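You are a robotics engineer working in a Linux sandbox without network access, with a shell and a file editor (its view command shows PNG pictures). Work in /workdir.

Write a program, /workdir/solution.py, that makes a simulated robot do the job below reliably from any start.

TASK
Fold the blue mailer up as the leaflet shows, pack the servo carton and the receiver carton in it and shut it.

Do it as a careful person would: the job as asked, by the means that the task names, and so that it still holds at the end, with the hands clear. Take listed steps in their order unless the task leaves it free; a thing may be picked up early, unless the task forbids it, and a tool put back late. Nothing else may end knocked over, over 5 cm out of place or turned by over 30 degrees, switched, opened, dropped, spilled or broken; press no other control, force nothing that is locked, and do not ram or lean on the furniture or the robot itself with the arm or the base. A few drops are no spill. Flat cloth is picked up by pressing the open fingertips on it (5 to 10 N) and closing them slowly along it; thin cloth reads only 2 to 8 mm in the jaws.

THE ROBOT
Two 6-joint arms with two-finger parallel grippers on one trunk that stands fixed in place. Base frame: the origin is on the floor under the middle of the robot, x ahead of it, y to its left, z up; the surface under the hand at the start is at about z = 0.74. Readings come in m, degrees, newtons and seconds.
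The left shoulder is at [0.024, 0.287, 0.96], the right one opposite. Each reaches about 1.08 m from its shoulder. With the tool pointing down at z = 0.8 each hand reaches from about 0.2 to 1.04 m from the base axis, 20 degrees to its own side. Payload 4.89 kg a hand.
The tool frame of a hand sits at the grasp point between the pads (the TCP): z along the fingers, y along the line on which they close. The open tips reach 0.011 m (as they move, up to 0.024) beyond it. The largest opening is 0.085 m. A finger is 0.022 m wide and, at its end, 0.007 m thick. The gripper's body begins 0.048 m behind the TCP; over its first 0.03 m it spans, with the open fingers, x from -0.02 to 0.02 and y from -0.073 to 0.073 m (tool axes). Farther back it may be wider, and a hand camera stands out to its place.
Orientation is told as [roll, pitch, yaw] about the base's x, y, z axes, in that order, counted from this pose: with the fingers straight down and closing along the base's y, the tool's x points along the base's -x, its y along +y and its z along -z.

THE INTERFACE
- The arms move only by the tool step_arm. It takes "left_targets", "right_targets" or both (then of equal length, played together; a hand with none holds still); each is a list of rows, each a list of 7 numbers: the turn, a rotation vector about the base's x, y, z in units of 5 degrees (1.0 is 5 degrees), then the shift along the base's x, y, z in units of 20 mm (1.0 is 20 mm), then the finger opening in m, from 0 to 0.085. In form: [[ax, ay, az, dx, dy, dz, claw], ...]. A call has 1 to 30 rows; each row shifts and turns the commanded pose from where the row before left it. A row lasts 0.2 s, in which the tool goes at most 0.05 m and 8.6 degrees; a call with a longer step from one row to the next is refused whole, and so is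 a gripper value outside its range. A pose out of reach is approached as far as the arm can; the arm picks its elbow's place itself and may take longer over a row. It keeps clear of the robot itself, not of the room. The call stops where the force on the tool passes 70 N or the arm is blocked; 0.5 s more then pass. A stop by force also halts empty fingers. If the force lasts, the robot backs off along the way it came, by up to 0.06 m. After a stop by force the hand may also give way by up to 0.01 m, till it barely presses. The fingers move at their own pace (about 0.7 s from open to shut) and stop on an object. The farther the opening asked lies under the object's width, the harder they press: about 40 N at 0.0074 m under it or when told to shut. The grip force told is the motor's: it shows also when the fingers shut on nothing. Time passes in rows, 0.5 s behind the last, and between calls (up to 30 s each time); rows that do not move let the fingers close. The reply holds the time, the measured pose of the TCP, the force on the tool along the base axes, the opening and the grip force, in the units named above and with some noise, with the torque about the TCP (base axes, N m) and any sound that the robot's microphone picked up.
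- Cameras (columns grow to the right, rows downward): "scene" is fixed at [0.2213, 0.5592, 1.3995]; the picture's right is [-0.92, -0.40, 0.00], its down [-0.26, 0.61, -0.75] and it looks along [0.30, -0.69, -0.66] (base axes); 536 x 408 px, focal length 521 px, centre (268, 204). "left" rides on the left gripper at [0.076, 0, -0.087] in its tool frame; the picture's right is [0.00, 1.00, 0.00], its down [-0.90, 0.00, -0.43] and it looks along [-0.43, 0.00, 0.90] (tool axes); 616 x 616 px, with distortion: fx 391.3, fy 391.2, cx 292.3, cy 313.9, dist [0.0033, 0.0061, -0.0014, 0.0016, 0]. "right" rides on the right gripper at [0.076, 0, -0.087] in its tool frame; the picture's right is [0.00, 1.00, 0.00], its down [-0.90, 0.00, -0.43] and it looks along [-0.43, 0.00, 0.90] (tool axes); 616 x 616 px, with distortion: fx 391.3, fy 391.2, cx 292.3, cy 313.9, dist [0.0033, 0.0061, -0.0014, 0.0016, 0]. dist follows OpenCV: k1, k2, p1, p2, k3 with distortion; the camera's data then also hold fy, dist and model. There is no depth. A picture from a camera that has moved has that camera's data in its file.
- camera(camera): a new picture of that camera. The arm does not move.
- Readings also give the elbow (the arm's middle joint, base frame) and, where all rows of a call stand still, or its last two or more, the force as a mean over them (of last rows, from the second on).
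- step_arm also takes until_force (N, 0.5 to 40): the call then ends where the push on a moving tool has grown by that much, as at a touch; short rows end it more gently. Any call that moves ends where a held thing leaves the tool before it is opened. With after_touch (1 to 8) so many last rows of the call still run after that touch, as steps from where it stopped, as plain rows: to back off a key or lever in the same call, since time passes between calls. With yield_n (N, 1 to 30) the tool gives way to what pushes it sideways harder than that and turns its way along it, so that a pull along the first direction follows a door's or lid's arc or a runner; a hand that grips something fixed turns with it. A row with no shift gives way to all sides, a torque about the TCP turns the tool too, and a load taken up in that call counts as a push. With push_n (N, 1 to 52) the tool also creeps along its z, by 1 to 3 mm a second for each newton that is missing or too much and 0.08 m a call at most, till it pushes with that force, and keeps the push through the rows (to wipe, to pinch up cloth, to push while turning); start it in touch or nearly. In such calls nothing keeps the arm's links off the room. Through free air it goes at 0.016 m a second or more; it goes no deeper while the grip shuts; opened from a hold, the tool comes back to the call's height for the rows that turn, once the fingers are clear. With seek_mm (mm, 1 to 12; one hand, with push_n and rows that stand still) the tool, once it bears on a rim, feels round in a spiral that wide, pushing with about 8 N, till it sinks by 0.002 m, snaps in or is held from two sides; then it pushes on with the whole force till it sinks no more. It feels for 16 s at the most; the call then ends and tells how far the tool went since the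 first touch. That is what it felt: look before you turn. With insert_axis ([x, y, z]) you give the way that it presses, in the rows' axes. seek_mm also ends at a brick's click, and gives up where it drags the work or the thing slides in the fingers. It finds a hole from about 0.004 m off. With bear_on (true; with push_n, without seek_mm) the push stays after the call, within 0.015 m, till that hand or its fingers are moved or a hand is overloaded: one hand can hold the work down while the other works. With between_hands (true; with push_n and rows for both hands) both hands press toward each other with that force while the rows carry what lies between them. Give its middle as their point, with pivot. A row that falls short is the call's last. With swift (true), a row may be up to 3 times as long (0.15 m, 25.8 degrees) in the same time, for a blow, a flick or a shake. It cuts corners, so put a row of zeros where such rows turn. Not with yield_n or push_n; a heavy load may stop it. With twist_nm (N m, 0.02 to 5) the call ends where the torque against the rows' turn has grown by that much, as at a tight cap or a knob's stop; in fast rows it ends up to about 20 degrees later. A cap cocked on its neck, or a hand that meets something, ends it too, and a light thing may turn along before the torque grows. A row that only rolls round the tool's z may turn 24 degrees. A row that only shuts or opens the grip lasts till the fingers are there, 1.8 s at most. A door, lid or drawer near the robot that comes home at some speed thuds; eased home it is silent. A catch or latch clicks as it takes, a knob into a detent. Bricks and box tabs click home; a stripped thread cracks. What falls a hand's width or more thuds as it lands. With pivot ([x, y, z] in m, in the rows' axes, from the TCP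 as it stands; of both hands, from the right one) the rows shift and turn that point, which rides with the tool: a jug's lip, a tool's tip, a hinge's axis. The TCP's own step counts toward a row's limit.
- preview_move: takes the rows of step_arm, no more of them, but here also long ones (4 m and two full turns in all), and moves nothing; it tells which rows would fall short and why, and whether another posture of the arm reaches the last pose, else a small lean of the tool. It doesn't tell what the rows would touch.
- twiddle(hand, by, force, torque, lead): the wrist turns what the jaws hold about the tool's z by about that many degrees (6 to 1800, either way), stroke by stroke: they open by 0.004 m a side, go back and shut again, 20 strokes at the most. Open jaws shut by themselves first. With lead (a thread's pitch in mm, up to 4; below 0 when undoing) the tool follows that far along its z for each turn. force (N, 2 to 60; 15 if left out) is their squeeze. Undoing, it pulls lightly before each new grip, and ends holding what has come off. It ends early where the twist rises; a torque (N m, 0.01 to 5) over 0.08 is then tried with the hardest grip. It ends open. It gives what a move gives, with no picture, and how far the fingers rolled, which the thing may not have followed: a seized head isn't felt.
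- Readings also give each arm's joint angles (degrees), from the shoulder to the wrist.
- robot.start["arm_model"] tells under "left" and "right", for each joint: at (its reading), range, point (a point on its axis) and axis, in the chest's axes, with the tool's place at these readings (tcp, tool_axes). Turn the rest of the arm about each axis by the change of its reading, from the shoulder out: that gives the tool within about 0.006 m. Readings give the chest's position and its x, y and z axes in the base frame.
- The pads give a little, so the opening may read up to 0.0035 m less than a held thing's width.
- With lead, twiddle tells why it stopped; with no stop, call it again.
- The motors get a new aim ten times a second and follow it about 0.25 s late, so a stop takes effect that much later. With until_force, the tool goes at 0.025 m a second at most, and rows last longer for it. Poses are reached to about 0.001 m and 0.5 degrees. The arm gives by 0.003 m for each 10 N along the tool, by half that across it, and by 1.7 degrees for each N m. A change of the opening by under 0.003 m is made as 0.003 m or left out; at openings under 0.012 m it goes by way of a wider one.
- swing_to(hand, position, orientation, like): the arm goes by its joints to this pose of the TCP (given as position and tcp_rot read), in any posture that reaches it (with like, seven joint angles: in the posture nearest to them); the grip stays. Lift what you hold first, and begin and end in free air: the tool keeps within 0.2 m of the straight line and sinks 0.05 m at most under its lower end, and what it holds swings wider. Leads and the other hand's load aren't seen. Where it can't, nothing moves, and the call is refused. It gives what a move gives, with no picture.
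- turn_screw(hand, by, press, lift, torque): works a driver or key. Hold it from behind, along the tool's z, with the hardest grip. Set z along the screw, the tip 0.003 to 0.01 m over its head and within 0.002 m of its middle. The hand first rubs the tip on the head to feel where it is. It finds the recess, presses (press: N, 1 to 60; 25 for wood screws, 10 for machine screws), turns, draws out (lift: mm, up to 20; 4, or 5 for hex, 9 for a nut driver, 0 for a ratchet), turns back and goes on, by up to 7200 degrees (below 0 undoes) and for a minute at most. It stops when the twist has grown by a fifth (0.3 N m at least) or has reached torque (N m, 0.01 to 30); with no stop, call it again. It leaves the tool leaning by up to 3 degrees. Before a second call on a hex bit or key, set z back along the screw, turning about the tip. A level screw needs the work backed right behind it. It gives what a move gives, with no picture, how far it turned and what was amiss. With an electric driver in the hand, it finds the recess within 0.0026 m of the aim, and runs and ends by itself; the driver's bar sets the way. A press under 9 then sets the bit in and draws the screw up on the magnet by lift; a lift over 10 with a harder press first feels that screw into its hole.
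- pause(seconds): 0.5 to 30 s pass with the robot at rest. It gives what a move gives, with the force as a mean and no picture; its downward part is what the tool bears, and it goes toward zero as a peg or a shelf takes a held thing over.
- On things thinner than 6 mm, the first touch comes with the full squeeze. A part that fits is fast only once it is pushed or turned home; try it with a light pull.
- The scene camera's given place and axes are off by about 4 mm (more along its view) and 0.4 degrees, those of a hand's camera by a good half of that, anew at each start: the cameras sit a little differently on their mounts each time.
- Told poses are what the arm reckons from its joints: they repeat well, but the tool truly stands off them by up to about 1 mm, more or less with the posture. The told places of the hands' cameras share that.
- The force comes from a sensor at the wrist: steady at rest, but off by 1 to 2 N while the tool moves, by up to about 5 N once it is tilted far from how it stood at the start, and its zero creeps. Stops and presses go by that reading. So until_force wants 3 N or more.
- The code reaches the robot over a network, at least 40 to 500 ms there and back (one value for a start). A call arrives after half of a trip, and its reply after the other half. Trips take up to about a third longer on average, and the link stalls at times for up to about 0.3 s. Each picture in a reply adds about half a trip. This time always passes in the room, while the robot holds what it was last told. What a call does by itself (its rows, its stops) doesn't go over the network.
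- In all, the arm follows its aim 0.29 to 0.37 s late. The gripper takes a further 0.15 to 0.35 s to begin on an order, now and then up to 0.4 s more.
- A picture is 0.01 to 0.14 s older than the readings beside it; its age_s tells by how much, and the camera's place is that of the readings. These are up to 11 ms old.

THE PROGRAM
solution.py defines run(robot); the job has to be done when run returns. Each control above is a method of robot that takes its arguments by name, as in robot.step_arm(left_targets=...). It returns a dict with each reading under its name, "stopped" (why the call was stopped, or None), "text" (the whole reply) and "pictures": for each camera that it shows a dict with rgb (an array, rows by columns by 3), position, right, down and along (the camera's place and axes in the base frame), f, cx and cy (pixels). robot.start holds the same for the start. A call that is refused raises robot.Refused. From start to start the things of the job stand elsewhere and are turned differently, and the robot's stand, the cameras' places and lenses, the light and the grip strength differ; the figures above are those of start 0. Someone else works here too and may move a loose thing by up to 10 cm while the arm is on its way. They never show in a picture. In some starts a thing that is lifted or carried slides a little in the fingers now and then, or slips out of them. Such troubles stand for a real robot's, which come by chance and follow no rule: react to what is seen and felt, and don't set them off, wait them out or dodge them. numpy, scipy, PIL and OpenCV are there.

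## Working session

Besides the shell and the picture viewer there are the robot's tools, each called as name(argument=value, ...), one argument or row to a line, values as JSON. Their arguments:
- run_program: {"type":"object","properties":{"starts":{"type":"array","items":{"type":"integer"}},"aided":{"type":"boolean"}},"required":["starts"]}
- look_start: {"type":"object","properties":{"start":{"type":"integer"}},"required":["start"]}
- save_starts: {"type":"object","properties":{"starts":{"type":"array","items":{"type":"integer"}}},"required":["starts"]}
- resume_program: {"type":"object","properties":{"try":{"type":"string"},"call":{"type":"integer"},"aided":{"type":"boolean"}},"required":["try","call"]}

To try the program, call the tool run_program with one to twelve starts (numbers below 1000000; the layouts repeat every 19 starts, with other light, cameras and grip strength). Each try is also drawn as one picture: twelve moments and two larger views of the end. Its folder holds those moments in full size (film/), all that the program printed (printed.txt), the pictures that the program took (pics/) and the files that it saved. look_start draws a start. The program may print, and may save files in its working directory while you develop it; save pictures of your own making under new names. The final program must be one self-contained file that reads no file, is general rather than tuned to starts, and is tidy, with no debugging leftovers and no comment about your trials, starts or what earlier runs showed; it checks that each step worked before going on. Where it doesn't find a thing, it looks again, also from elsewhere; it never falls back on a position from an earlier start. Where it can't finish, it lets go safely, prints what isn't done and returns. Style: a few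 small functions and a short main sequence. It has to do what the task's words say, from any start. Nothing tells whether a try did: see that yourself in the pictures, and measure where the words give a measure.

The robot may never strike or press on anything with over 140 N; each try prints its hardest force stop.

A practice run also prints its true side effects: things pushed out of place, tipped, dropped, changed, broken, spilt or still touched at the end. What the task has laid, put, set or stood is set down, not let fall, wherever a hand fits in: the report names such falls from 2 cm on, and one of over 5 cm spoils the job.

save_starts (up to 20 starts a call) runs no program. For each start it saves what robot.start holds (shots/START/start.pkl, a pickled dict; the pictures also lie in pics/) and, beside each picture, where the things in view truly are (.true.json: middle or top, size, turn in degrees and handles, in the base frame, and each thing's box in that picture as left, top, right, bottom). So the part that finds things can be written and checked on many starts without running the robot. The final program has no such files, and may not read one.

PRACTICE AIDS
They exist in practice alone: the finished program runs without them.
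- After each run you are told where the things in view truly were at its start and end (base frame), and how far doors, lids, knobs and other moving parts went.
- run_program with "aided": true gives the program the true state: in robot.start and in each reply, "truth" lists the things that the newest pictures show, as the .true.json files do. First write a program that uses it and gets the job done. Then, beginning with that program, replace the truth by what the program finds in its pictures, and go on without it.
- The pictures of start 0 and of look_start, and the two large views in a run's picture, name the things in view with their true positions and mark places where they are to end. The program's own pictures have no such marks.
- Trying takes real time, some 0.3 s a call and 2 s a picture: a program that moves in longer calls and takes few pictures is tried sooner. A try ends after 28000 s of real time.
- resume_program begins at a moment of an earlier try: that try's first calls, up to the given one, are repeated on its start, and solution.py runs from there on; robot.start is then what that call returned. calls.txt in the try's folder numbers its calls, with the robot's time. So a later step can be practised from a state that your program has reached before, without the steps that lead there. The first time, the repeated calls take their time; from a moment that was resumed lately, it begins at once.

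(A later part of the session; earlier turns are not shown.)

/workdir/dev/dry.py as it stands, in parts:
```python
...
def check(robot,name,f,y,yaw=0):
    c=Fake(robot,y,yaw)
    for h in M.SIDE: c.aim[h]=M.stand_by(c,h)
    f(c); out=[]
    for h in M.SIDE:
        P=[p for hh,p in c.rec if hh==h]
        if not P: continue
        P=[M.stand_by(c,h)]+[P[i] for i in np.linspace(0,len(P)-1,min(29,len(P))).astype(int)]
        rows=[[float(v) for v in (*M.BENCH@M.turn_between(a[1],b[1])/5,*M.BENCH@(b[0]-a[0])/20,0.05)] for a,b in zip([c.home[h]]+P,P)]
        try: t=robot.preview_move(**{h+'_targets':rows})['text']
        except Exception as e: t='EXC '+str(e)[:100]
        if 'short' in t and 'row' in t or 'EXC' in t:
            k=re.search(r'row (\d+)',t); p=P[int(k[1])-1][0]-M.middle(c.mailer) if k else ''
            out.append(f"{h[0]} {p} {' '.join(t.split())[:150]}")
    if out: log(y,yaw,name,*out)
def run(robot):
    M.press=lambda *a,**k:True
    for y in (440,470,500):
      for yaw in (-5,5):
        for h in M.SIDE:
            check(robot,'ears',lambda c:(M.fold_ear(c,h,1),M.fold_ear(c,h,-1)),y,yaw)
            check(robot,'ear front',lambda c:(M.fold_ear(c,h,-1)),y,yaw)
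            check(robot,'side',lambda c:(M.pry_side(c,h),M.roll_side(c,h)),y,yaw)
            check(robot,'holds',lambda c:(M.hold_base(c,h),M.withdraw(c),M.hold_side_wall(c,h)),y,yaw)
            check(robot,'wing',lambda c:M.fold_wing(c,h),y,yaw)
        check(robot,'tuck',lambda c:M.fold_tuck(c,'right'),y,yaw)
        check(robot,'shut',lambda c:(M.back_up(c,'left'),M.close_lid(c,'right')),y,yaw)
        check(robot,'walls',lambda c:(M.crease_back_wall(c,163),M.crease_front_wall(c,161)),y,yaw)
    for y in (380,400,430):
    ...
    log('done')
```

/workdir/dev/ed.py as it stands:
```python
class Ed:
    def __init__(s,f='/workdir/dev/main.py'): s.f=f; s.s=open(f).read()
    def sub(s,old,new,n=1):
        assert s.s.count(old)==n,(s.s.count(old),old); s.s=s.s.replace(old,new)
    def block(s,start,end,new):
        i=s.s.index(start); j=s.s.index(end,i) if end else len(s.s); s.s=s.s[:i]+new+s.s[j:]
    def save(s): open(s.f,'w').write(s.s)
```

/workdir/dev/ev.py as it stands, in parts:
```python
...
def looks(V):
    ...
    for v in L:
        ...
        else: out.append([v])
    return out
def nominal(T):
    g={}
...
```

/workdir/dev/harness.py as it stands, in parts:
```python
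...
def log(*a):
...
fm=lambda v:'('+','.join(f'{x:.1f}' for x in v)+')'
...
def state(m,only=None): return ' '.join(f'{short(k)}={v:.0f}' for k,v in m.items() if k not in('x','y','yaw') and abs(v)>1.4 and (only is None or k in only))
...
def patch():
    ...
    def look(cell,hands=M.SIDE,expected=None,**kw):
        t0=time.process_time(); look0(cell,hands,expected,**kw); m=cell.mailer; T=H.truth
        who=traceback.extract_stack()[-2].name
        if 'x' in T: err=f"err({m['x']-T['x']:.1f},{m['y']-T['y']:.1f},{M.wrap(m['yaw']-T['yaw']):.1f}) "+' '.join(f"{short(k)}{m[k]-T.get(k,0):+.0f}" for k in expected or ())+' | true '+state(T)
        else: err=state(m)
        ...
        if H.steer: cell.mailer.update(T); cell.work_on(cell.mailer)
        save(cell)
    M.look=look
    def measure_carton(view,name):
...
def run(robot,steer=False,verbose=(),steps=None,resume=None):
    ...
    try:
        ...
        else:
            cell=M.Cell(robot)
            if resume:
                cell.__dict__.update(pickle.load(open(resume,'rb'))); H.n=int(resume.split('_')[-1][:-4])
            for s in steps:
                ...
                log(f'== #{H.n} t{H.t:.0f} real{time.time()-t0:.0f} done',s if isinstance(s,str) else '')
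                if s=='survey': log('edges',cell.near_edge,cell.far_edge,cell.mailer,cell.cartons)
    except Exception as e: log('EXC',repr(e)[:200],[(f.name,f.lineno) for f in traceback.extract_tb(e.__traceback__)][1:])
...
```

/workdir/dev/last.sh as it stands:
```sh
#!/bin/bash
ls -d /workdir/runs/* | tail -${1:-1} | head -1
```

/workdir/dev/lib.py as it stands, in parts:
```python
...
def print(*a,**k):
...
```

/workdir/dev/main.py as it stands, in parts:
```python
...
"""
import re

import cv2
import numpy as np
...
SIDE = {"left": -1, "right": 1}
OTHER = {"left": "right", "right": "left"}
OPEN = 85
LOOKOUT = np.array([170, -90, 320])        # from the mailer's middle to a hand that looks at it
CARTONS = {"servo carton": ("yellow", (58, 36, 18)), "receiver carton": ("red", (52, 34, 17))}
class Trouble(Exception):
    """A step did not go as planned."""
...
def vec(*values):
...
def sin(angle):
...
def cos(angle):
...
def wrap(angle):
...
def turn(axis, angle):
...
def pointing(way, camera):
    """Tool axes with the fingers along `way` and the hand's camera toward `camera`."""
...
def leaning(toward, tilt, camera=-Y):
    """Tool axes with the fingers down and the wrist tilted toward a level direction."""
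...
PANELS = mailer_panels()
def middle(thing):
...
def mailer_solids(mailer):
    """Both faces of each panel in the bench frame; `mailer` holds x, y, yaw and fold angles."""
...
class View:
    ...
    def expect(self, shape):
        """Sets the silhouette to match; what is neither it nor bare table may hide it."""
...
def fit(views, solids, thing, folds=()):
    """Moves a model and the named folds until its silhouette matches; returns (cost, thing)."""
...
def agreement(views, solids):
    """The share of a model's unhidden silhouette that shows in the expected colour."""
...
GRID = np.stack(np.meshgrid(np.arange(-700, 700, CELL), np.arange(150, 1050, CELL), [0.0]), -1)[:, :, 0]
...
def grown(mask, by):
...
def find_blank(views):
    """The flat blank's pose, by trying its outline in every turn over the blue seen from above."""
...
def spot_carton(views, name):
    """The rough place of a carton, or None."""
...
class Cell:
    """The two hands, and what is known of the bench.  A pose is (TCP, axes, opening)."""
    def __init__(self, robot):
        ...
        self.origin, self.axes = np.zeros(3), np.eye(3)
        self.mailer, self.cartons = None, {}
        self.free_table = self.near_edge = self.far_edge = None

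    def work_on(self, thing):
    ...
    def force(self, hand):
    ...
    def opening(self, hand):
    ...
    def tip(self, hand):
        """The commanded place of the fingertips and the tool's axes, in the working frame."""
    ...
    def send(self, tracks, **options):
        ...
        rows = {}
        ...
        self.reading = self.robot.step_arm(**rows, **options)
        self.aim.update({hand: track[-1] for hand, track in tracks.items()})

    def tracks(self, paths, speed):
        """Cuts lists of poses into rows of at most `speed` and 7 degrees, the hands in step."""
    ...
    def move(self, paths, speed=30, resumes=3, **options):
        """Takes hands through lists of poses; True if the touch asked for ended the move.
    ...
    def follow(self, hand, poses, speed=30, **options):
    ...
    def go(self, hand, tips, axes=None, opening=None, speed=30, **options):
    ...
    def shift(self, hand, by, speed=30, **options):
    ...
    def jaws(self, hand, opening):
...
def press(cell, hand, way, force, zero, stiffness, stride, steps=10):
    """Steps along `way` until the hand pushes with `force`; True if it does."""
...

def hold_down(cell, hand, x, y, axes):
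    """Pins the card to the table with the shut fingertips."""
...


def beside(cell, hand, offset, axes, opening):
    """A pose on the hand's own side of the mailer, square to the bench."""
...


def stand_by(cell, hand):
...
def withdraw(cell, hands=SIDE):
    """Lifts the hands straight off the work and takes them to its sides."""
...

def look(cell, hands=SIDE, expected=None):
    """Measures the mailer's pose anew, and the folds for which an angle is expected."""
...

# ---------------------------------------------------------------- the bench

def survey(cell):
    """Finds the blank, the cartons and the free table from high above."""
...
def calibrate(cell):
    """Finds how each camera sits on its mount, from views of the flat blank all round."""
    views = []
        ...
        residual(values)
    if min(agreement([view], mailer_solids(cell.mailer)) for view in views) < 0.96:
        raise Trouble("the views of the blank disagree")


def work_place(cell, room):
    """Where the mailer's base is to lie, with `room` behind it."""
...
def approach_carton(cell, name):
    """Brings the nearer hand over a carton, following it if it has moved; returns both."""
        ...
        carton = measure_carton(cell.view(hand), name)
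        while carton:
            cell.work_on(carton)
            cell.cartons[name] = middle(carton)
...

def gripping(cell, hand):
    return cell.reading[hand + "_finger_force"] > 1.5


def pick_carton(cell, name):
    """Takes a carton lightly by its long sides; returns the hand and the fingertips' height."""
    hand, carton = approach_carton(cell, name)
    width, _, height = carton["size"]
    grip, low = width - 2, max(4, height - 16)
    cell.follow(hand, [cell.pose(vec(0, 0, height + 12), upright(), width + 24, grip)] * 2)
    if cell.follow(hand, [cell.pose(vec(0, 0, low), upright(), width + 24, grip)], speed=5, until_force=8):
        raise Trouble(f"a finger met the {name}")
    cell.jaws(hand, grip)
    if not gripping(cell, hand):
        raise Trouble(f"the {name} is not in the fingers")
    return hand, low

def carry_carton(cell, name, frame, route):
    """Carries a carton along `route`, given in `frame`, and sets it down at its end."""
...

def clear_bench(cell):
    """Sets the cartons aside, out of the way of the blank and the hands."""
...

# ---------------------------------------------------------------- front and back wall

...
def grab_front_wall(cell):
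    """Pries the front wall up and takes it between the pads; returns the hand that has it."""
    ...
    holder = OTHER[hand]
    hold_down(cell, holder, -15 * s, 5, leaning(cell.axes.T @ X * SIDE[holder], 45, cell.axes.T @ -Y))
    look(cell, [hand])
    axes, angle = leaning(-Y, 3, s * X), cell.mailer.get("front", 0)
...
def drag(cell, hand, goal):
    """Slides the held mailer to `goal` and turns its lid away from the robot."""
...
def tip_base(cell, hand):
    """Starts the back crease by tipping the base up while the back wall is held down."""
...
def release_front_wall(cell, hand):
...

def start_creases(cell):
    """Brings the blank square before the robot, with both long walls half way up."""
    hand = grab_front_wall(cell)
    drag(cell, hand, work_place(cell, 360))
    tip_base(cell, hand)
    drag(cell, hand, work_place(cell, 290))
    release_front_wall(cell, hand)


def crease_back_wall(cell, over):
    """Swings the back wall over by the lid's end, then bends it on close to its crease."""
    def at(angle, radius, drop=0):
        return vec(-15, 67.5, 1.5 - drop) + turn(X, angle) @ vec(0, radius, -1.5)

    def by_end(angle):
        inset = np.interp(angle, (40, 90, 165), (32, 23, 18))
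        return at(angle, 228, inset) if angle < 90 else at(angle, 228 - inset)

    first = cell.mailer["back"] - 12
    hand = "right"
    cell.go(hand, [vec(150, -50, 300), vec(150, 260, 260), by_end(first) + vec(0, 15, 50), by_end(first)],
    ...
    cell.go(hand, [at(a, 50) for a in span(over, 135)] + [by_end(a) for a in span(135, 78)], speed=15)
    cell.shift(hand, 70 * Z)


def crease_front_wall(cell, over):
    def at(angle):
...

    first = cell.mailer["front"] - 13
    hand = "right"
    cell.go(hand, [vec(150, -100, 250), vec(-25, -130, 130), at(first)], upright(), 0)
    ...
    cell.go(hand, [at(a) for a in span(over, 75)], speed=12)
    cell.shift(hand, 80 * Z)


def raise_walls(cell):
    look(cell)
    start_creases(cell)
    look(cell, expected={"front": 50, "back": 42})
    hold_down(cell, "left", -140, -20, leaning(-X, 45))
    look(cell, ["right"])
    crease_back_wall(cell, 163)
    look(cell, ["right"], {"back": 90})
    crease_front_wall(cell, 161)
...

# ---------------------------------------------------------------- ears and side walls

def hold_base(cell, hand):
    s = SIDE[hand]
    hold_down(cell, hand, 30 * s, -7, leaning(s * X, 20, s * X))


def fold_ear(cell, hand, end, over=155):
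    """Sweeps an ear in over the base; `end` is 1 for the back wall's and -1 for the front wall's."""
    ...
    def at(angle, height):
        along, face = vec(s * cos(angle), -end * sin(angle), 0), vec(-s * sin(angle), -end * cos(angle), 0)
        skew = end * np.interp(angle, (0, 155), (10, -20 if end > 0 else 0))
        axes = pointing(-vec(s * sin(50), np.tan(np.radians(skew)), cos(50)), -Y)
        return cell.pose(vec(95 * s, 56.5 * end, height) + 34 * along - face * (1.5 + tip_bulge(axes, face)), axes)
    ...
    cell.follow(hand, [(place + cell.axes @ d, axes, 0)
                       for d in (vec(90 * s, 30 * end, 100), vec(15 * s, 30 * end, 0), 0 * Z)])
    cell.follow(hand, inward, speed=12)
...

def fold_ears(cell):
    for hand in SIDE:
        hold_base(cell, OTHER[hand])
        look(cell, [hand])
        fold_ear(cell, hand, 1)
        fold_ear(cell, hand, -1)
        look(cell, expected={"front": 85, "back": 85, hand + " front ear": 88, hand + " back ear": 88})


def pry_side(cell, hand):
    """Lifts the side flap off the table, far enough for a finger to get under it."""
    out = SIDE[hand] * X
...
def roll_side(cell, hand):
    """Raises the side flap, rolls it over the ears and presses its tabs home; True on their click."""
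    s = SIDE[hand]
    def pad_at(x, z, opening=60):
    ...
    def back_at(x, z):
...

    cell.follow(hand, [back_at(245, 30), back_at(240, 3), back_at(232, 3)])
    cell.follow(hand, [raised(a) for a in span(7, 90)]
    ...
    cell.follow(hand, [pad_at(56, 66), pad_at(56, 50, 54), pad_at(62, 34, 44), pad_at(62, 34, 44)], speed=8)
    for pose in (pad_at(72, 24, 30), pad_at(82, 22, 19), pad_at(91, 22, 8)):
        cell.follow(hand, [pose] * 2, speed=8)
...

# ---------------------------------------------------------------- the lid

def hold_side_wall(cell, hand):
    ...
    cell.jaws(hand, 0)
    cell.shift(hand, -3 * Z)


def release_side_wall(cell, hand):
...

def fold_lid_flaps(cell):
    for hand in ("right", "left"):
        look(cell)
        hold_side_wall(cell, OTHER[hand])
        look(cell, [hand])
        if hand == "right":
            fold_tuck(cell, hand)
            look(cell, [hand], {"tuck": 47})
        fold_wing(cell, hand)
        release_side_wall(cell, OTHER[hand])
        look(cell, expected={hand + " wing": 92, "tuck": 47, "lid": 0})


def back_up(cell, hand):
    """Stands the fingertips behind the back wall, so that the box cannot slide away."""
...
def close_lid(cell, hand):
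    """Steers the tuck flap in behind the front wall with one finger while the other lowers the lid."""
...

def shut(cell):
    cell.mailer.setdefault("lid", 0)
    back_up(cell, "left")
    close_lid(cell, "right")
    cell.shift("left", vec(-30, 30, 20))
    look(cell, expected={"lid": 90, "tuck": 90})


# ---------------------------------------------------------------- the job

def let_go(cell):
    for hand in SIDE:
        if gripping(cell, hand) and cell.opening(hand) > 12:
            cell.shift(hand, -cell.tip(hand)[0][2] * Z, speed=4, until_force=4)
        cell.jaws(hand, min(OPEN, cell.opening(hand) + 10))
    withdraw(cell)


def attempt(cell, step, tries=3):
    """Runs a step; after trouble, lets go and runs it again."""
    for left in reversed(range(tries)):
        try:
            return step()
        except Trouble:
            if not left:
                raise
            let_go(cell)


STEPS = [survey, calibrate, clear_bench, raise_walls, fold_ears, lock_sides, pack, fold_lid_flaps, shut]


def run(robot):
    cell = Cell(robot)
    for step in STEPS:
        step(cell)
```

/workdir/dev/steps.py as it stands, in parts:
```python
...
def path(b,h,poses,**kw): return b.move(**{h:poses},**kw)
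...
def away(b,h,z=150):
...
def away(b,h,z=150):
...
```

```bash
cd /workdir; cut -c1-260 $(dev/last.sh)/log.txt
```

```text
440 -5 ears l [-168.2 -115.    74.7] left hand would fall short: row 18, 19 (row 18: the arm would meet the robot's body; short by 0.029 m and 1.0 degrees; another posture of the arm reac
440 -5 ear front l [-168.2 -115.    74.7] left hand would fall short: row 7, 8, 9, 10, 11, 12, 13, 14, 15, 16 (row 7: the arm would meet the robot's body; short by 0.07 m and 0.0 degrees; anot
440 -5 ears r [ 145.7 -142.5   74.7] right hand would fall short: row 18, 19, 20, 21, 22 (row 18: the arm would meet the robot's body; short by 0.086 m and 3.0 degrees; another posture of
440 -5 ear front r [ 195.5 -146.8  141.3] right hand would fall short: row 6, 7, 8, 9, 10, 11, 12, 13, 14, 15, 16, 17, 18, 19, 20, 21, 22, 23, 24, 25, 26, 27, 28, 29, 30 (row 6: the arm would 
440 5 ears l [-145.7 -142.5   74.7] left hand would fall short: row 18, 19, 20, 21, 22 (row 18: the arm would meet the robot's body; short by 0.086 m and 3.0 degrees; another posture of 
440 5 ear front l [-195.5 -146.8  141.3] left hand would fall short: row 6, 7, 8, 9, 10, 11, 12, 13, 14, 15, 16, 17, 18, 19, 20, 21, 22, 23, 24, 25, 26, 27, 28, 29, 30 (row 6: the arm would m
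440 5 ears r [ 168.2 -115.    74.7] right hand would fall short: row 18, 19 (row 18: the arm would meet the robot's body; short by 0.029 m and 1.0 degrees; another posture of the arm rea
440 5 ear front r [ 168.2 -115.    74.7] right hand would fall short: row 7, 8, 9, 10, 11, 12, 13, 14, 15, 16 (row 7: the arm would meet the robot's body; short by 0.07 m and 0.0 degrees; ano
470 -5 ear front l [-168.2 -115.    74.7] left hand would fall short: row 7 (row 7: the arm would meet the robot's body; short by 0.026 m and 0.0 degrees; another posture of the arm reaches th
470 -5 ears r [ 145.7 -142.5   74.7] right hand would fall short: row 18, 19, 20, 21 (row 18: the arm would meet the robot's body; short by 0.059 m and 3.0 degrees; another posture of the
470 -5 ear front r [ 195.5 -146.8  141.3] right hand would fall short: row 6, 7, 8, 9, 10, 11, 12, 13, 14, 15, 16, 17, 18, 19, 20, 21, 22, 23, 24, 25, 26, 27, 28, 29 (row 6: the arm would meet
470 5 ears l [-145.7 -142.5   74.7] left hand would fall short: row 18, 19, 20, 21 (row 18: the arm would meet the robot's body; short by 0.059 m and 3.0 degrees; another posture of the 
470 5 ear front l [-195.5 -146.8  141.3] left hand would fall short: row 6, 7, 8, 9, 10, 11, 12, 13, 14, 15, 16, 17, 18, 19, 20, 21, 22, 23, 24, 25, 26, 27, 28, 29 (row 6: the arm would meet 
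470 5 ear front r [ 168.2 -115.    74.7] right hand would fall short: row 7 (row 7: the arm would meet the robot's body; short by 0.026 m and 0.0 degrees; another posture of the arm reaches t
500 -5 ears r [ 145.7 -142.5   74.7] right hand would fall short: row 18, 19 (row 18: the arm would meet the robot's body; short by 0.031 m and 1.0 degrees; another posture of the arm rea
500 -5 ear front r [ 195.5 -146.8  141.3] right hand would fall short: row 6, 7, 8, 9, 10, 11, 12, 13, 14 (row 6: the arm would meet the robot's body; short by 0.014 m and 4.0 degrees; another
500 5 ears l [-145.7 -142.5   74.7] left hand would fall short: row 18, 19 (row 18: the arm would meet the robot's body; short by 0.031 m and 1.0 degrees; another posture of the arm reac
500 5 ear front l [-195.5 -146.8  141.3] left hand would fall short: row 6, 7, 8, 9, 10, 11, 12, 13, 14 (row 6: the arm would meet the robot's body; short by 0.014 m and 4.0 degrees; another 
done
```

```bash
cd /workdir/dev; python - <<'E'
from ed import Ed
e=Ed()
e.sub("def fold_ear(cell, hand, end, over=155):","def fold_ear(cell, hand, end, over=155, S0=0, OFF=10, TILT=50):")
e.sub("(10, -20 if end > 0 else 0))\n        axes = pointing(-vec(s * sin(50), np.tan(np.radians(skew)), cos(50)), -Y)","(10, -20) if end > 0 else (S0, 0))\n        axes = pointing(-vec(s * sin(TILT), np.tan(np.radians(skew)), cos(TILT)), -Y)")
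e.sub("(vec(90 * s, 30 * end, 100), vec(15 * s, 30 * end, 0), 0 * Z)","(vec(90 * s, OFF * end, 100), vec(15 * s, OFF * end, 0), 0 * Z)")
e.save()
s=open('dry.py').read()
s=s[:s.index('def run')].replace("    if out: log(y,yaw,name,*out)\n","    return out\n")+'''
def run(robot):
    for kw in (dict(S0=10,OFF=30),dict(S0=10,OFF=8),dict(S0=0,OFF=8),dict(S0=-8,OFF=8),dict(S0=0,OFF=8,TILT=42),dict(S0=0,OFF=8,TILT=56)):
        out=[]
        for yaw in (0,-5):
            lo,hi=380,600; why=''
            while hi-lo>7:
                y=(lo+hi)/2; r=check(robot,'',lambda c:M.fold_ear(c,'right',-1,**kw),y,yaw)
                if r: lo=y; why=r[0][:26]
                else: hi=y
            out.append((int(hi),why))
        log(kw,out)
'''
open('dry.py','w').write(s)
E
```

```text
(no output)
```

run_program(
  starts=[0],
  aided=true,
)

```text
start 0: the program ran to its end; ended at 12 s after 60 calls; force stops 0; side effects: none; picture: runs/047_start0/film.png
truly, at the start (base frame, m): blue mailer middle [0.491, -0.07, 0.741], turned 157.0 degrees; servo carton middle [0.455, 0.192, 0.749], turned -44.0 degrees; blue mailer inside top [0.489, -0.073, 0.743], turned 157.0 degrees; receiver carton middle [0.545, -0.372, 0.748], turned 70.0 degrees; blue mailer left lid wing middle [0.524, -0.274, 0.741], turned to 0.0 degrees (shut 90.0, open 0.0); blue mailer tuck flap middle [0.39, -0.306, 0.741], turned to -0.0 degrees (shut 90.0, open 0.0); blue mailer lid middle [0.423, -0.23, 0.741], turned to -0.0 degrees (shut 90.0, open 0.0); blue mailer left back ear middle [0.567, -0.197, 0.741], turned to 0.0 degrees (shut 90.0, open 0.0); blue mailer back wall middle [0.456, -0.151, 0.741], turned to -0.0 degrees (shut 90.0, open 0.0); blue mailer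 front wall middle [0.525, 0.011, 0.741], turned to 0.0 degrees (shut 90.0, open 0.0); blue mailer right front ear middle [0.415, 0.057, 0.741], turned to -0.0 degrees (shut 90.0, open 0.0); blue mailer left wall top middle [0.643, -0.134, 0.741], turned to 0.0 degrees (shut 90.0, open 0.0); blue mailer left outer wall middle [0.611, -0.121, 0.741], turned to -0.0 degrees (shut 90.0, open 0.0); blue mailer left inner wall middle [0.674, -0.148, 0.741], turned to 0.0 degrees (shut 90.0, open 0.0); blue mailer right lid wing middle [0.321, -0.187, 0.741], turned to 0.0 degrees (shut 90.0, open 0.0); blue mailer left front ear middle [0.635, -0.037, 0.741], turned to -0.0 degrees (shut 90.0, open 0.0)
truly, at the end (base frame, m): blue mailer middle [0.491, -0.07, 0.741], turned 157.0 degrees; servo carton middle [0.455, 0.192, 0.749], turned -44.0 degrees; blue mailer inside top [0.489, -0.073, 0.743], turned 157.0 degrees; receiver carton middle [0.545, -0.372, 0.748], turned 70.0 degrees; blue mailer left lid wing middle [0.524, -0.274, 0.741], turned to 0.0 degrees (shut 90.0, open 0.0); blue mailer tuck flap middle [0.39, -0.306, 0.741], turned to -0.0 degrees (shut 90.0, open 0.0); blue mailer lid middle [0.423, -0.23, 0.741], turned to -0.0 degrees (shut 90.0, open 0.0); blue mailer left back ear middle [0.567, -0.197, 0.741], turned to 0.0 degrees (shut 90.0, open 0.0); blue mailer back wall middle [0.456, -0.151, 0.741], turned to -0.0 degrees (shut 90.0, open 0.0); blue mailer front wall middle [0.525, 0.011, 0.741], turned to 0.0 degrees (shut 90.0, open 0.0); blue mailer right front ear middle [0.415, 0.057, 0.741], turned to -0.0 degrees (shut 90.0, open 0.0); blue mailer left wall top middle [0.643, -0.134, 0.741], turned to 0.0 degrees (shut 90.0, open 0.0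); blue mailer left outer wall middle [0.611, -0.121, 0.741], turned to -0.0 degrees (shut 90.0, open 0.0); blue mailer left inner wall middle [0.674, -0.148, 0.741], turned to 0.0 degrees (shut 90.0, open 0.0); blue mailer right lid wing middle [0.321, -0.187, 0.741], turned to 0.0 degrees (shut 90.0, open 0.0); blue mailer left front ear middle [0.635, -0.037, 0.741], turned to -0.0 degrees (shut 90.0, open 0.0)
truly, parts that move: blue mailer left lid wing turns from 90 (shut) to 0 (open) degrees: 0 at the start, 0 to 0 on the way, 0 at the end; blue mailer tuck flap turns from 90 (shut) to 0 (open) degrees: -0 at the start, -0 to -0 on the way, -0 at the end; blue mailer lid turns from 90 (shut) to 0 (open) degrees: -0 at the start, -0 to -0 on the way, -0 at the end; blue mailer left back ear turns from 90 (shut) to 0 (open) degrees: 0 at the start, 0 to 0 on the way, 0 at the end; blue mailer back wall turns from 90 (shut) to 0 (open) degrees: -0 at the start, -0 to -0 on the way, -0 at the end; blue mailer front wall turns from 90 (shut) to 0 (open) degrees: 0 at the start, 0 to 0 on the way, 0 at the end; blue mailer right front ear turns from 90 (shut) to 0 (open) degrees: -0 at the start, -0 to -0 on the way, -0 at the end; blue mailer left wall top turns from 90 (shut) to 0 (open) degrees: 0 at the start, 0 to 0 on the way, 0 at the end
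```

```bash
cd /workdir; cut -c1-260 $(dev/last.sh)/log.txt
```

```text
{'S0': 10, 'OFF': 30} [(503, 'r [ 157.5 -129.2   74.7] r'), (538, 'r [ 145.7 -142.5   74.7] r')]
{'S0': 10, 'OFF': 8} [(483, 'r [ 157.5 -107.2   74.7] r'), (517, 'r [ 147.6 -120.6   74.7] r')]
{'S0': 0, 'OFF': 8} [(435, 'r [ 158.2 -102.8   74.9] r'), (462, 'r [ 148.6 -116.2   74.9] r')]
{'S0': -8, 'OFF': 8} [(386, ''), (421, 'r [ 149.3 -112.5   74.8] r')]
{'S0': 0, 'OFF': 8, 'TILT': 42} [(421, 'r [ 155.4 -103.1   77.3] r'), (448, 'r [ 120.9 -114.1   44. ] r')]
{'S0': 0, 'OFF': 8, 'TILT': 56} [(435, 'r [ 160.2 -102.5   72.9] r'), (469, 'r [ 150.6 -116.    72.9] r')]
```

```bash
cd /workdir/dev; python - <<'E'
from ed import Ed
e=Ed()
e.sub("def fold_ear(cell, hand, end, over=155, S0=0, OFF=10, TILT=50):","def fold_ear(cell, hand, end, over=155):")
e.sub("(10, -20) if end > 0 else (S0, 0))\n        axes = pointing(-vec(s * sin(TILT), np.tan(np.radians(skew)), cos(TILT)), -Y)","(10, -20) if end > 0 else (-3, 0))\n        axes = pointing(-vec(s * sin(50), np.tan(np.radians(skew)), cos(50)), -Y)")
e.sub("(vec(90 * s, OFF * end, 100), vec(15 * s, OFF * end, 0), 0 * Z)","(vec(90 * s, 10 + 20 * end, 100), vec(15 * s, 10 + 20 * end, 0), 0 * Z)")
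e.sub("        self.mailer, self.cartons = None, {}\n","        self.mailer, self.cartons, self.clicks = None, {}, 0\n")
e.sub("""        self.aim.update({hand: track[-1] for hand, track in tracks.items()})
""","""        self.aim.update({hand: track[-1] for hand, track in tracks.items()})
        self.clicks += "click" in self.reading["text"]
""")
e.block('def hold_down(','def beside(','''def gripping(cell, hand):
    return cell.reading[hand + "_finger_force"] > 1.5 and cell.opening(hand) > 1.5


def hold_down(cell, hand, x, y, axes):
    """Pins the card to the table with the shut fingertips."""
    cell.go(hand, [vec(x, y, 110), vec(x, y, 80), vec(x, y, 80)], axes, 0)
    if cell.go(hand, [vec(x, y, 14)] * 2, speed=5, until_force=10):
        raise Trouble("something is in the way of the holding hand")
    zero = cell.force(hand)
    cell.go(hand, [vec(x, y, -6)] * 2, speed=5)
    if not press(cell, hand, -Z, 35, zero, 2.6, 10, steps=4):
        raise Trouble("no firm hold on the card")


''')
e.block('def look(','# ---------------------------------------------------------------- the bench','''def let_go(cell):
    """Sets down what a hand carries, opens it and takes both hands away."""
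    for hand in SIDE:
        if gripping(cell, hand):
            if cell.opening(hand) > 15:
                cell.shift(hand, -cell.tip(hand)[0][2] * Z, speed=4, until_force=4)
            cell.jaws(hand, min(OPEN, cell.opening(hand) + 15))
    withdraw(cell)


def attempt(cell, action, worked, tries=4):
    """Does an action again and again until the check `worked` passes."""
    reason = "it does not look as it should"
    for _ in range(tries):
        try:
            action()
        except Trouble as trouble:
            reason = trouble
            let_go(cell)
        if worked():
            return
    raise Trouble(reason)


def mailer_views(cell, hands, offset):
    cell.move({hand: [beside(cell, hand, offset, leaning(SIDE[hand] * X, 27), OPEN)] * 3 for hand in hands}, 40)
    views = [cell.view(hand) for hand in hands]
    for view in views:
        view.expect(view.colour["blue"])
    return views


def look(cell, hands=SIDE, expected=None):
    """Measures the mailer anew, trying it as it was and as expected; returns the views."""
    hoped = {**cell.mailer, **(expected or {})}
    folds = [name for name in PANELS if name in (expected or {})
             or name in ("front", "back", "lid") and hoped.get(name.replace("lid", "back"), 0) > 20]
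    guesses = [cell.mailer] + [hoped] * bool(expected)
    withdraw(cell, hands)
    for offset in (LOOKOUT, vec(230, -60, 420), vec(130, 0, 430)):
        views = mailer_views(cell, hands, offset)
        if offset is not LOOKOUT:
            places = [{"x": cell.mailer["x"] + x, "y": cell.mailer["y"] + y} for x in (-70, 0, 70) for y in (-70, 0, 70)]
            guesses = [{**guess, **place} for guess in (cell.mailer, hoped)
                       for place in places + [find_blank(views) or {}]]
        _, found = min((fit(views, mailer_solids, guess, folds) for guess in guesses), key=lambda f: f[0])
        if agreement(views, mailer_solids(found)) > 0.85:
            break
    else:
        raise Trouble("the mailer is not to be seen")
    cell.move({hand: [stand_by(cell, hand)] for hand in hands}, speed=40)
    cell.mailer = {**found, "yaw": wrap(found["yaw"])}
    cell.work_on(found)
    return views


def look_while_held(cell, hand):
    """Makes sure with one camera that the mailer stayed in place under the other hand."""
    before = cell.mailer
    look(cell, [hand])
    moved = np.linalg.norm(middle(cell.mailer) - middle(before)) + 2 * abs(wrap(cell.mailer["yaw"] - before["yaw"]))
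    if moved > 25:
        raise Trouble("the mailer has moved")
    if moved < 5:
        cell.mailer = before
        cell.work_on(before)


def fold(cell, action, goal, tolerance=12):
    """Does a folding action until a look shows the mailer at the angles of `goal`."""
    def worked():
        look(cell, expected=goal)
        return all(abs(cell.mailer[name] - goal[name]) < tolerance for name in goal)

    attempt(cell, action, worked)


''')
e.sub('''    if min(agreement([view], mailer_solids(cell.mailer)) for view in views) < 0.96:
        raise Trouble("the views of the blank disagree")
''','''    return min(agreement([view], mailer_solids(cell.mailer)) for view in views) > 0.95


def take_stock(cell):
    attempt(cell, lambda: survey(cell), lambda: calibrate(cell), tries=3)
''')
e.sub('''from views of the flat blank all round."""''','''from views of the flat blank; True if they agree."""''')
e.sub('''        while carton:
            cell.work_on(carton)''','''        for _ in range(4):
            if not carton:
                break
            cell.work_on(carton)''')
e.block('def gripping(cell, hand):\n    return cell.reading[hand + "_finger_force"] > 1.5\n','def pick_carton','')
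e.block('def clear_bench(','# ---------------------------------------------------------------- front and back wall','''def intrusion(cell, places):
    """How deep places lie in the room that the blank and the hands need."""
    zones = ((middle(cell.mailer), 380), (work_place(cell, 360), 440), (work_place(cell, 285), 440))
    return np.max([reach - np.linalg.norm(places - centre, axis=-1) for centre, reach in zones], 0).clip(0)


def set_aside(cell, name):
    """Takes a carton to the nearest free place that is out of the way."""
    cost = np.linalg.norm(GRID - cell.cartons[name], axis=2) + 10 * intrusion(cell, GRID)
    cost[grown(~cell.free_table, 70) | (GRID[..., 1] > 720)] = np.inf
    for other in set(CARTONS) - {name}:
        cost[np.linalg.norm(GRID - cell.cartons[other], axis=2) < 150] = np.inf
    spot = GRID.reshape(-1, 3)[cost.argmin()]

    def carry():
        carry_carton(cell, name, {"x": spot[0], "y": spot[1], "yaw": 0}, [18 * Z, 0 * Z])

    def arrived():
        _, carton = approach_carton(cell, name)
        withdraw(cell)
        return intrusion(cell, middle(carton)) < intrusion(cell, spot) + 30

    if intrusion(cell, cell.cartons[name]) > 20:
        attempt(cell, carry, arrived)


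def clear_bench(cell):
    for name in CARTONS:
        set_aside(cell, name)


def in_mailer(cell, place):
    return turn(Z, -cell.mailer["yaw"]) @ (place - middle(cell.mailer))


def pack(cell, name):
    """Lays a carton in the box, beside the other one."""
    def inside(place):
        return np.all(np.abs(in_mailer(cell, place)) < (92, 55, 1))

    def carry():
        s = np.sign(in_mailer(cell, cell.cartons[name])[0])
        taken = [in_mailer(cell, place)[0] for place in cell.cartons.values() if inside(place)]
        x = np.clip(taken[0] - 58 * np.sign(taken[0]), -52, 52) if taken else 29 * s
        carry_carton(cell, name, cell.mailer,
                     [vec(230 * s, -3, 18), vec(190 * s, -3, 78), vec(x, -3, 78), vec(x, -3, 3)])

    def packed():
        spot = spot_carton(look(cell), name)
        if spot is not None:
            cell.cartons[name] = spot
        return spot is not None and inside(spot)

    attempt(cell, carry, packed, tries=5)


def pack_cartons(cell):
    for name in CARTONS:
        pack(cell, name)


''')
e.sub('''cell.axes.T @ -Y))
    look(cell, [hand])''','''cell.axes.T @ -Y))
    look_while_held(cell, hand)''')
e.block('def start_creases(','def crease_back_wall','''def start_creases(cell):
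    """Brings the blank square before the robot, with both long walls half way up."""
    hand = grab_front_wall(cell)
    if cell.mailer.get("back", 0) < 25:
        drag(cell, hand, work_place(cell, 360))
        tip_base(cell, hand)
    drag(cell, hand, work_place(cell, 285))
    release_front_wall(cell, hand)


def hold_side_flap(cell):
    hold_down(cell, "left", -140, -20, leaning(-X, 45))
    look_while_held(cell, "right")


''')
e.sub("def crease_back_wall(cell, over):","def crease_back_wall(cell, over=163):")
e.sub("def crease_front_wall(cell, over):","def crease_front_wall(cell, over=161):")
e.sub('''    first = cell.mailer["back"] - 12
''','''    hold_side_flap(cell)
    first = cell.mailer["back"] - 12
''')
e.sub('''    first = cell.mailer["front"] - 13
''','''    hold_side_flap(cell)
    first = cell.mailer["front"] - 13
''')
e.sub('''    cell.shift(hand, 70 * Z)

''','''    cell.shift(hand, 70 * Z)
    cell.mailer.update({side + " back ear": -28 for side in SIDE})

''')
e.sub('''    cell.shift(hand, 80 * Z)
''','''    cell.shift(hand, 80 * Z)
    cell.mailer.update({side + " front ear": -24 for side in SIDE})
''')
e.block('def raise_walls(','# ---------------------------------------------------------------- ears','''def raise_walls(cell):
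    look(cell)
    fold(cell, lambda: start_creases(cell), {"front": 50, "back": 42, "yaw": 0, "y": work_place(cell, 285)[1]}, 20)
    fold(cell, lambda: crease_back_wall(cell), {"back": 91})
    fold(cell, lambda: crease_front_wall(cell), {"front": 90})


''')
e.sub('''    hold_down(cell, hand, 30 * s, -7, leaning(s * X, 20, s * X))
''','''    hold_down(cell, hand, 30 * s, -7, leaning(s * X, 20, s * X))
    look_while_held(cell, OTHER[hand])
''')
e.block('def fold_ears(','def pry_side','''def fold_ears(cell):
    def both_ears(hand):
        hold_base(cell, OTHER[hand])
        fold_ear(cell, hand, 1)
        fold_ear(cell, hand, -1)

    for hand in SIDE:
        fold(cell, lambda: both_ears(hand), {hand + " front ear": 88, hand + " back ear": 88}, 20)


''')
e.sub('''presses its tabs home; True on their click."""''','''presses its tabs home until they click."""''')
e.sub('''    cell.follow(hand, [back_at(245, 30)''','''    clicks = cell.clicks
    cell.follow(hand, [back_at(245, 30)''')
e.block('''    for pose in (pad_at(72, 24, 30)''','# ---------------------------------------------------------------- the lid','''    for _ in range(3):
        for pose in (pad_at(72, 24, 30), pad_at(82, 22, 19), pad_at(91, 22, 8)):
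            cell.follow(hand, [pose] * 2, speed=8)
        cell.jaws(hand, 0)
        for _ in range(7):
            if cell.clicks == clicks and cell.force(hand)[2] < 50:
                cell.shift(hand, -4 * Z, speed=4)
        cell.jaws(hand, 30)
        if cell.clicks > clicks:
            break


def lock_sides(cell):
    def lock_side(hand):
        hold_base(cell, OTHER[hand])
        pry_side(cell, hand)
        roll_side(cell, hand)

    for hand in SIDE:
        fold(cell, lambda: lock_side(hand), {hand + " outer": 90, hand + " top": 81, hand + " inner": 98}, 15)


''')
e.sub('''    cell.shift(hand, -3 * Z)
''','''    cell.shift(hand, -3 * Z)
    look_while_held(cell, OTHER[hand])
''')
e.block('def fold_lid_flaps(','def back_up','''def fold_lid_flaps(cell):
    def with_box_held(action, hand):
        hold_side_wall(cell, OTHER[hand])
        action(cell, hand)
        release_side_wall(cell, OTHER[hand])

    fold(cell, lambda: with_box_held(fold_tuck, "right"), {"tuck": 52}, 20)
    for hand in SIDE:
        fold(cell, lambda: with_box_held(fold_wing, hand), {hand + " wing": 93})


''')
e.block('def shut(cell):',None,'''def shut(cell):
    def close():
        back_up(cell, "left")
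        close_lid(cell, "right")
        cell.shift("left", vec(-30, 30, 20))

    fold(cell, close, {"lid": 90}, 8)


# ---------------------------------------------------------------- the job

STEPS = {"finding the blank and the cartons": take_stock,
         "making room": clear_bench,
         "raising the front and back wall": raise_walls,
         "folding the ears in": fold_ears,
         "locking the side walls": lock_sides,
         "packing the cartons": pack_cartons,
         "folding the lid's flaps": fold_lid_flaps,
         "shutting the lid": shut}


def run(robot):
    cell, to_do = Cell(robot), list(STEPS)
    try:
        for name, step in STEPS.items():
            step(cell)
            to_do.remove(name)
        print("The mailer is folded, packed and shut.")
    except (Trouble, robot.Refused) as trouble:
        print(f"Stopped: {trouble}. Not done: {'; '.join(to_do)}.")
        with suppress(Trouble, robot.Refused):
            let_go(cell)
''')
e.sub("import re\n","import re\nfrom contextlib import suppress\n")
e.save()

e=Ed('/workdir/dev/harness.py')
e.sub("look0(cell,hands,expected,**kw); m=","views=look0(cell,hands,expected,**kw); m=")
e.sub("        save(cell)\n    M.look=look","        save(cell); return views\n    M.look=look")
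e.sub("who=traceback.extract_stack()[-2].name","who=[f.name for f in traceback.extract_stack() if f.filename.endswith('main.py') and f.name not in('worked','attempt','fold','look_while_held','<lambda>')][-1]")
e.sub("""{m[k]-T.get(k,0):+.0f}" for k in expected or ())+' | true '+state(T)""","""{m[k]-T.get(k,0):+.0f}" for k in m if k not in('x','y','yaw') and (k in (expected or ()) or k in('front','back','lid')))+' | '+state(T,[*(expected or ()),'front','back','lid'])""")
e.sub("if s=='survey'","if s=='take_stock'")
e.sub("cell.mailer,cell.cartons)","fm(cell.mailer.values()),*map(fm,cell.cartons.values()),*map(fm,cell.mount_error.values()))")
e.sub("            cell=M.Cell(robot)\n","            cell=M.Cell(robot)\n            if steps=='all': steps=[f.__name__ for f in M.STEPS.values()]\n")
e.save()
E
cat > ../solution.py <<'E'
import sys; sys.path.insert(0,'/workdir/dev')
import harness
def run(robot):
    harness.run(robot,steer=True,verbose=('close_lid','grab_front_wall','fold_ear','roll_side'),steps='all')
E
python -m pyflakes main.py 2>/dev/null; python -c "import main, harness"
```

```text
(no output)
```

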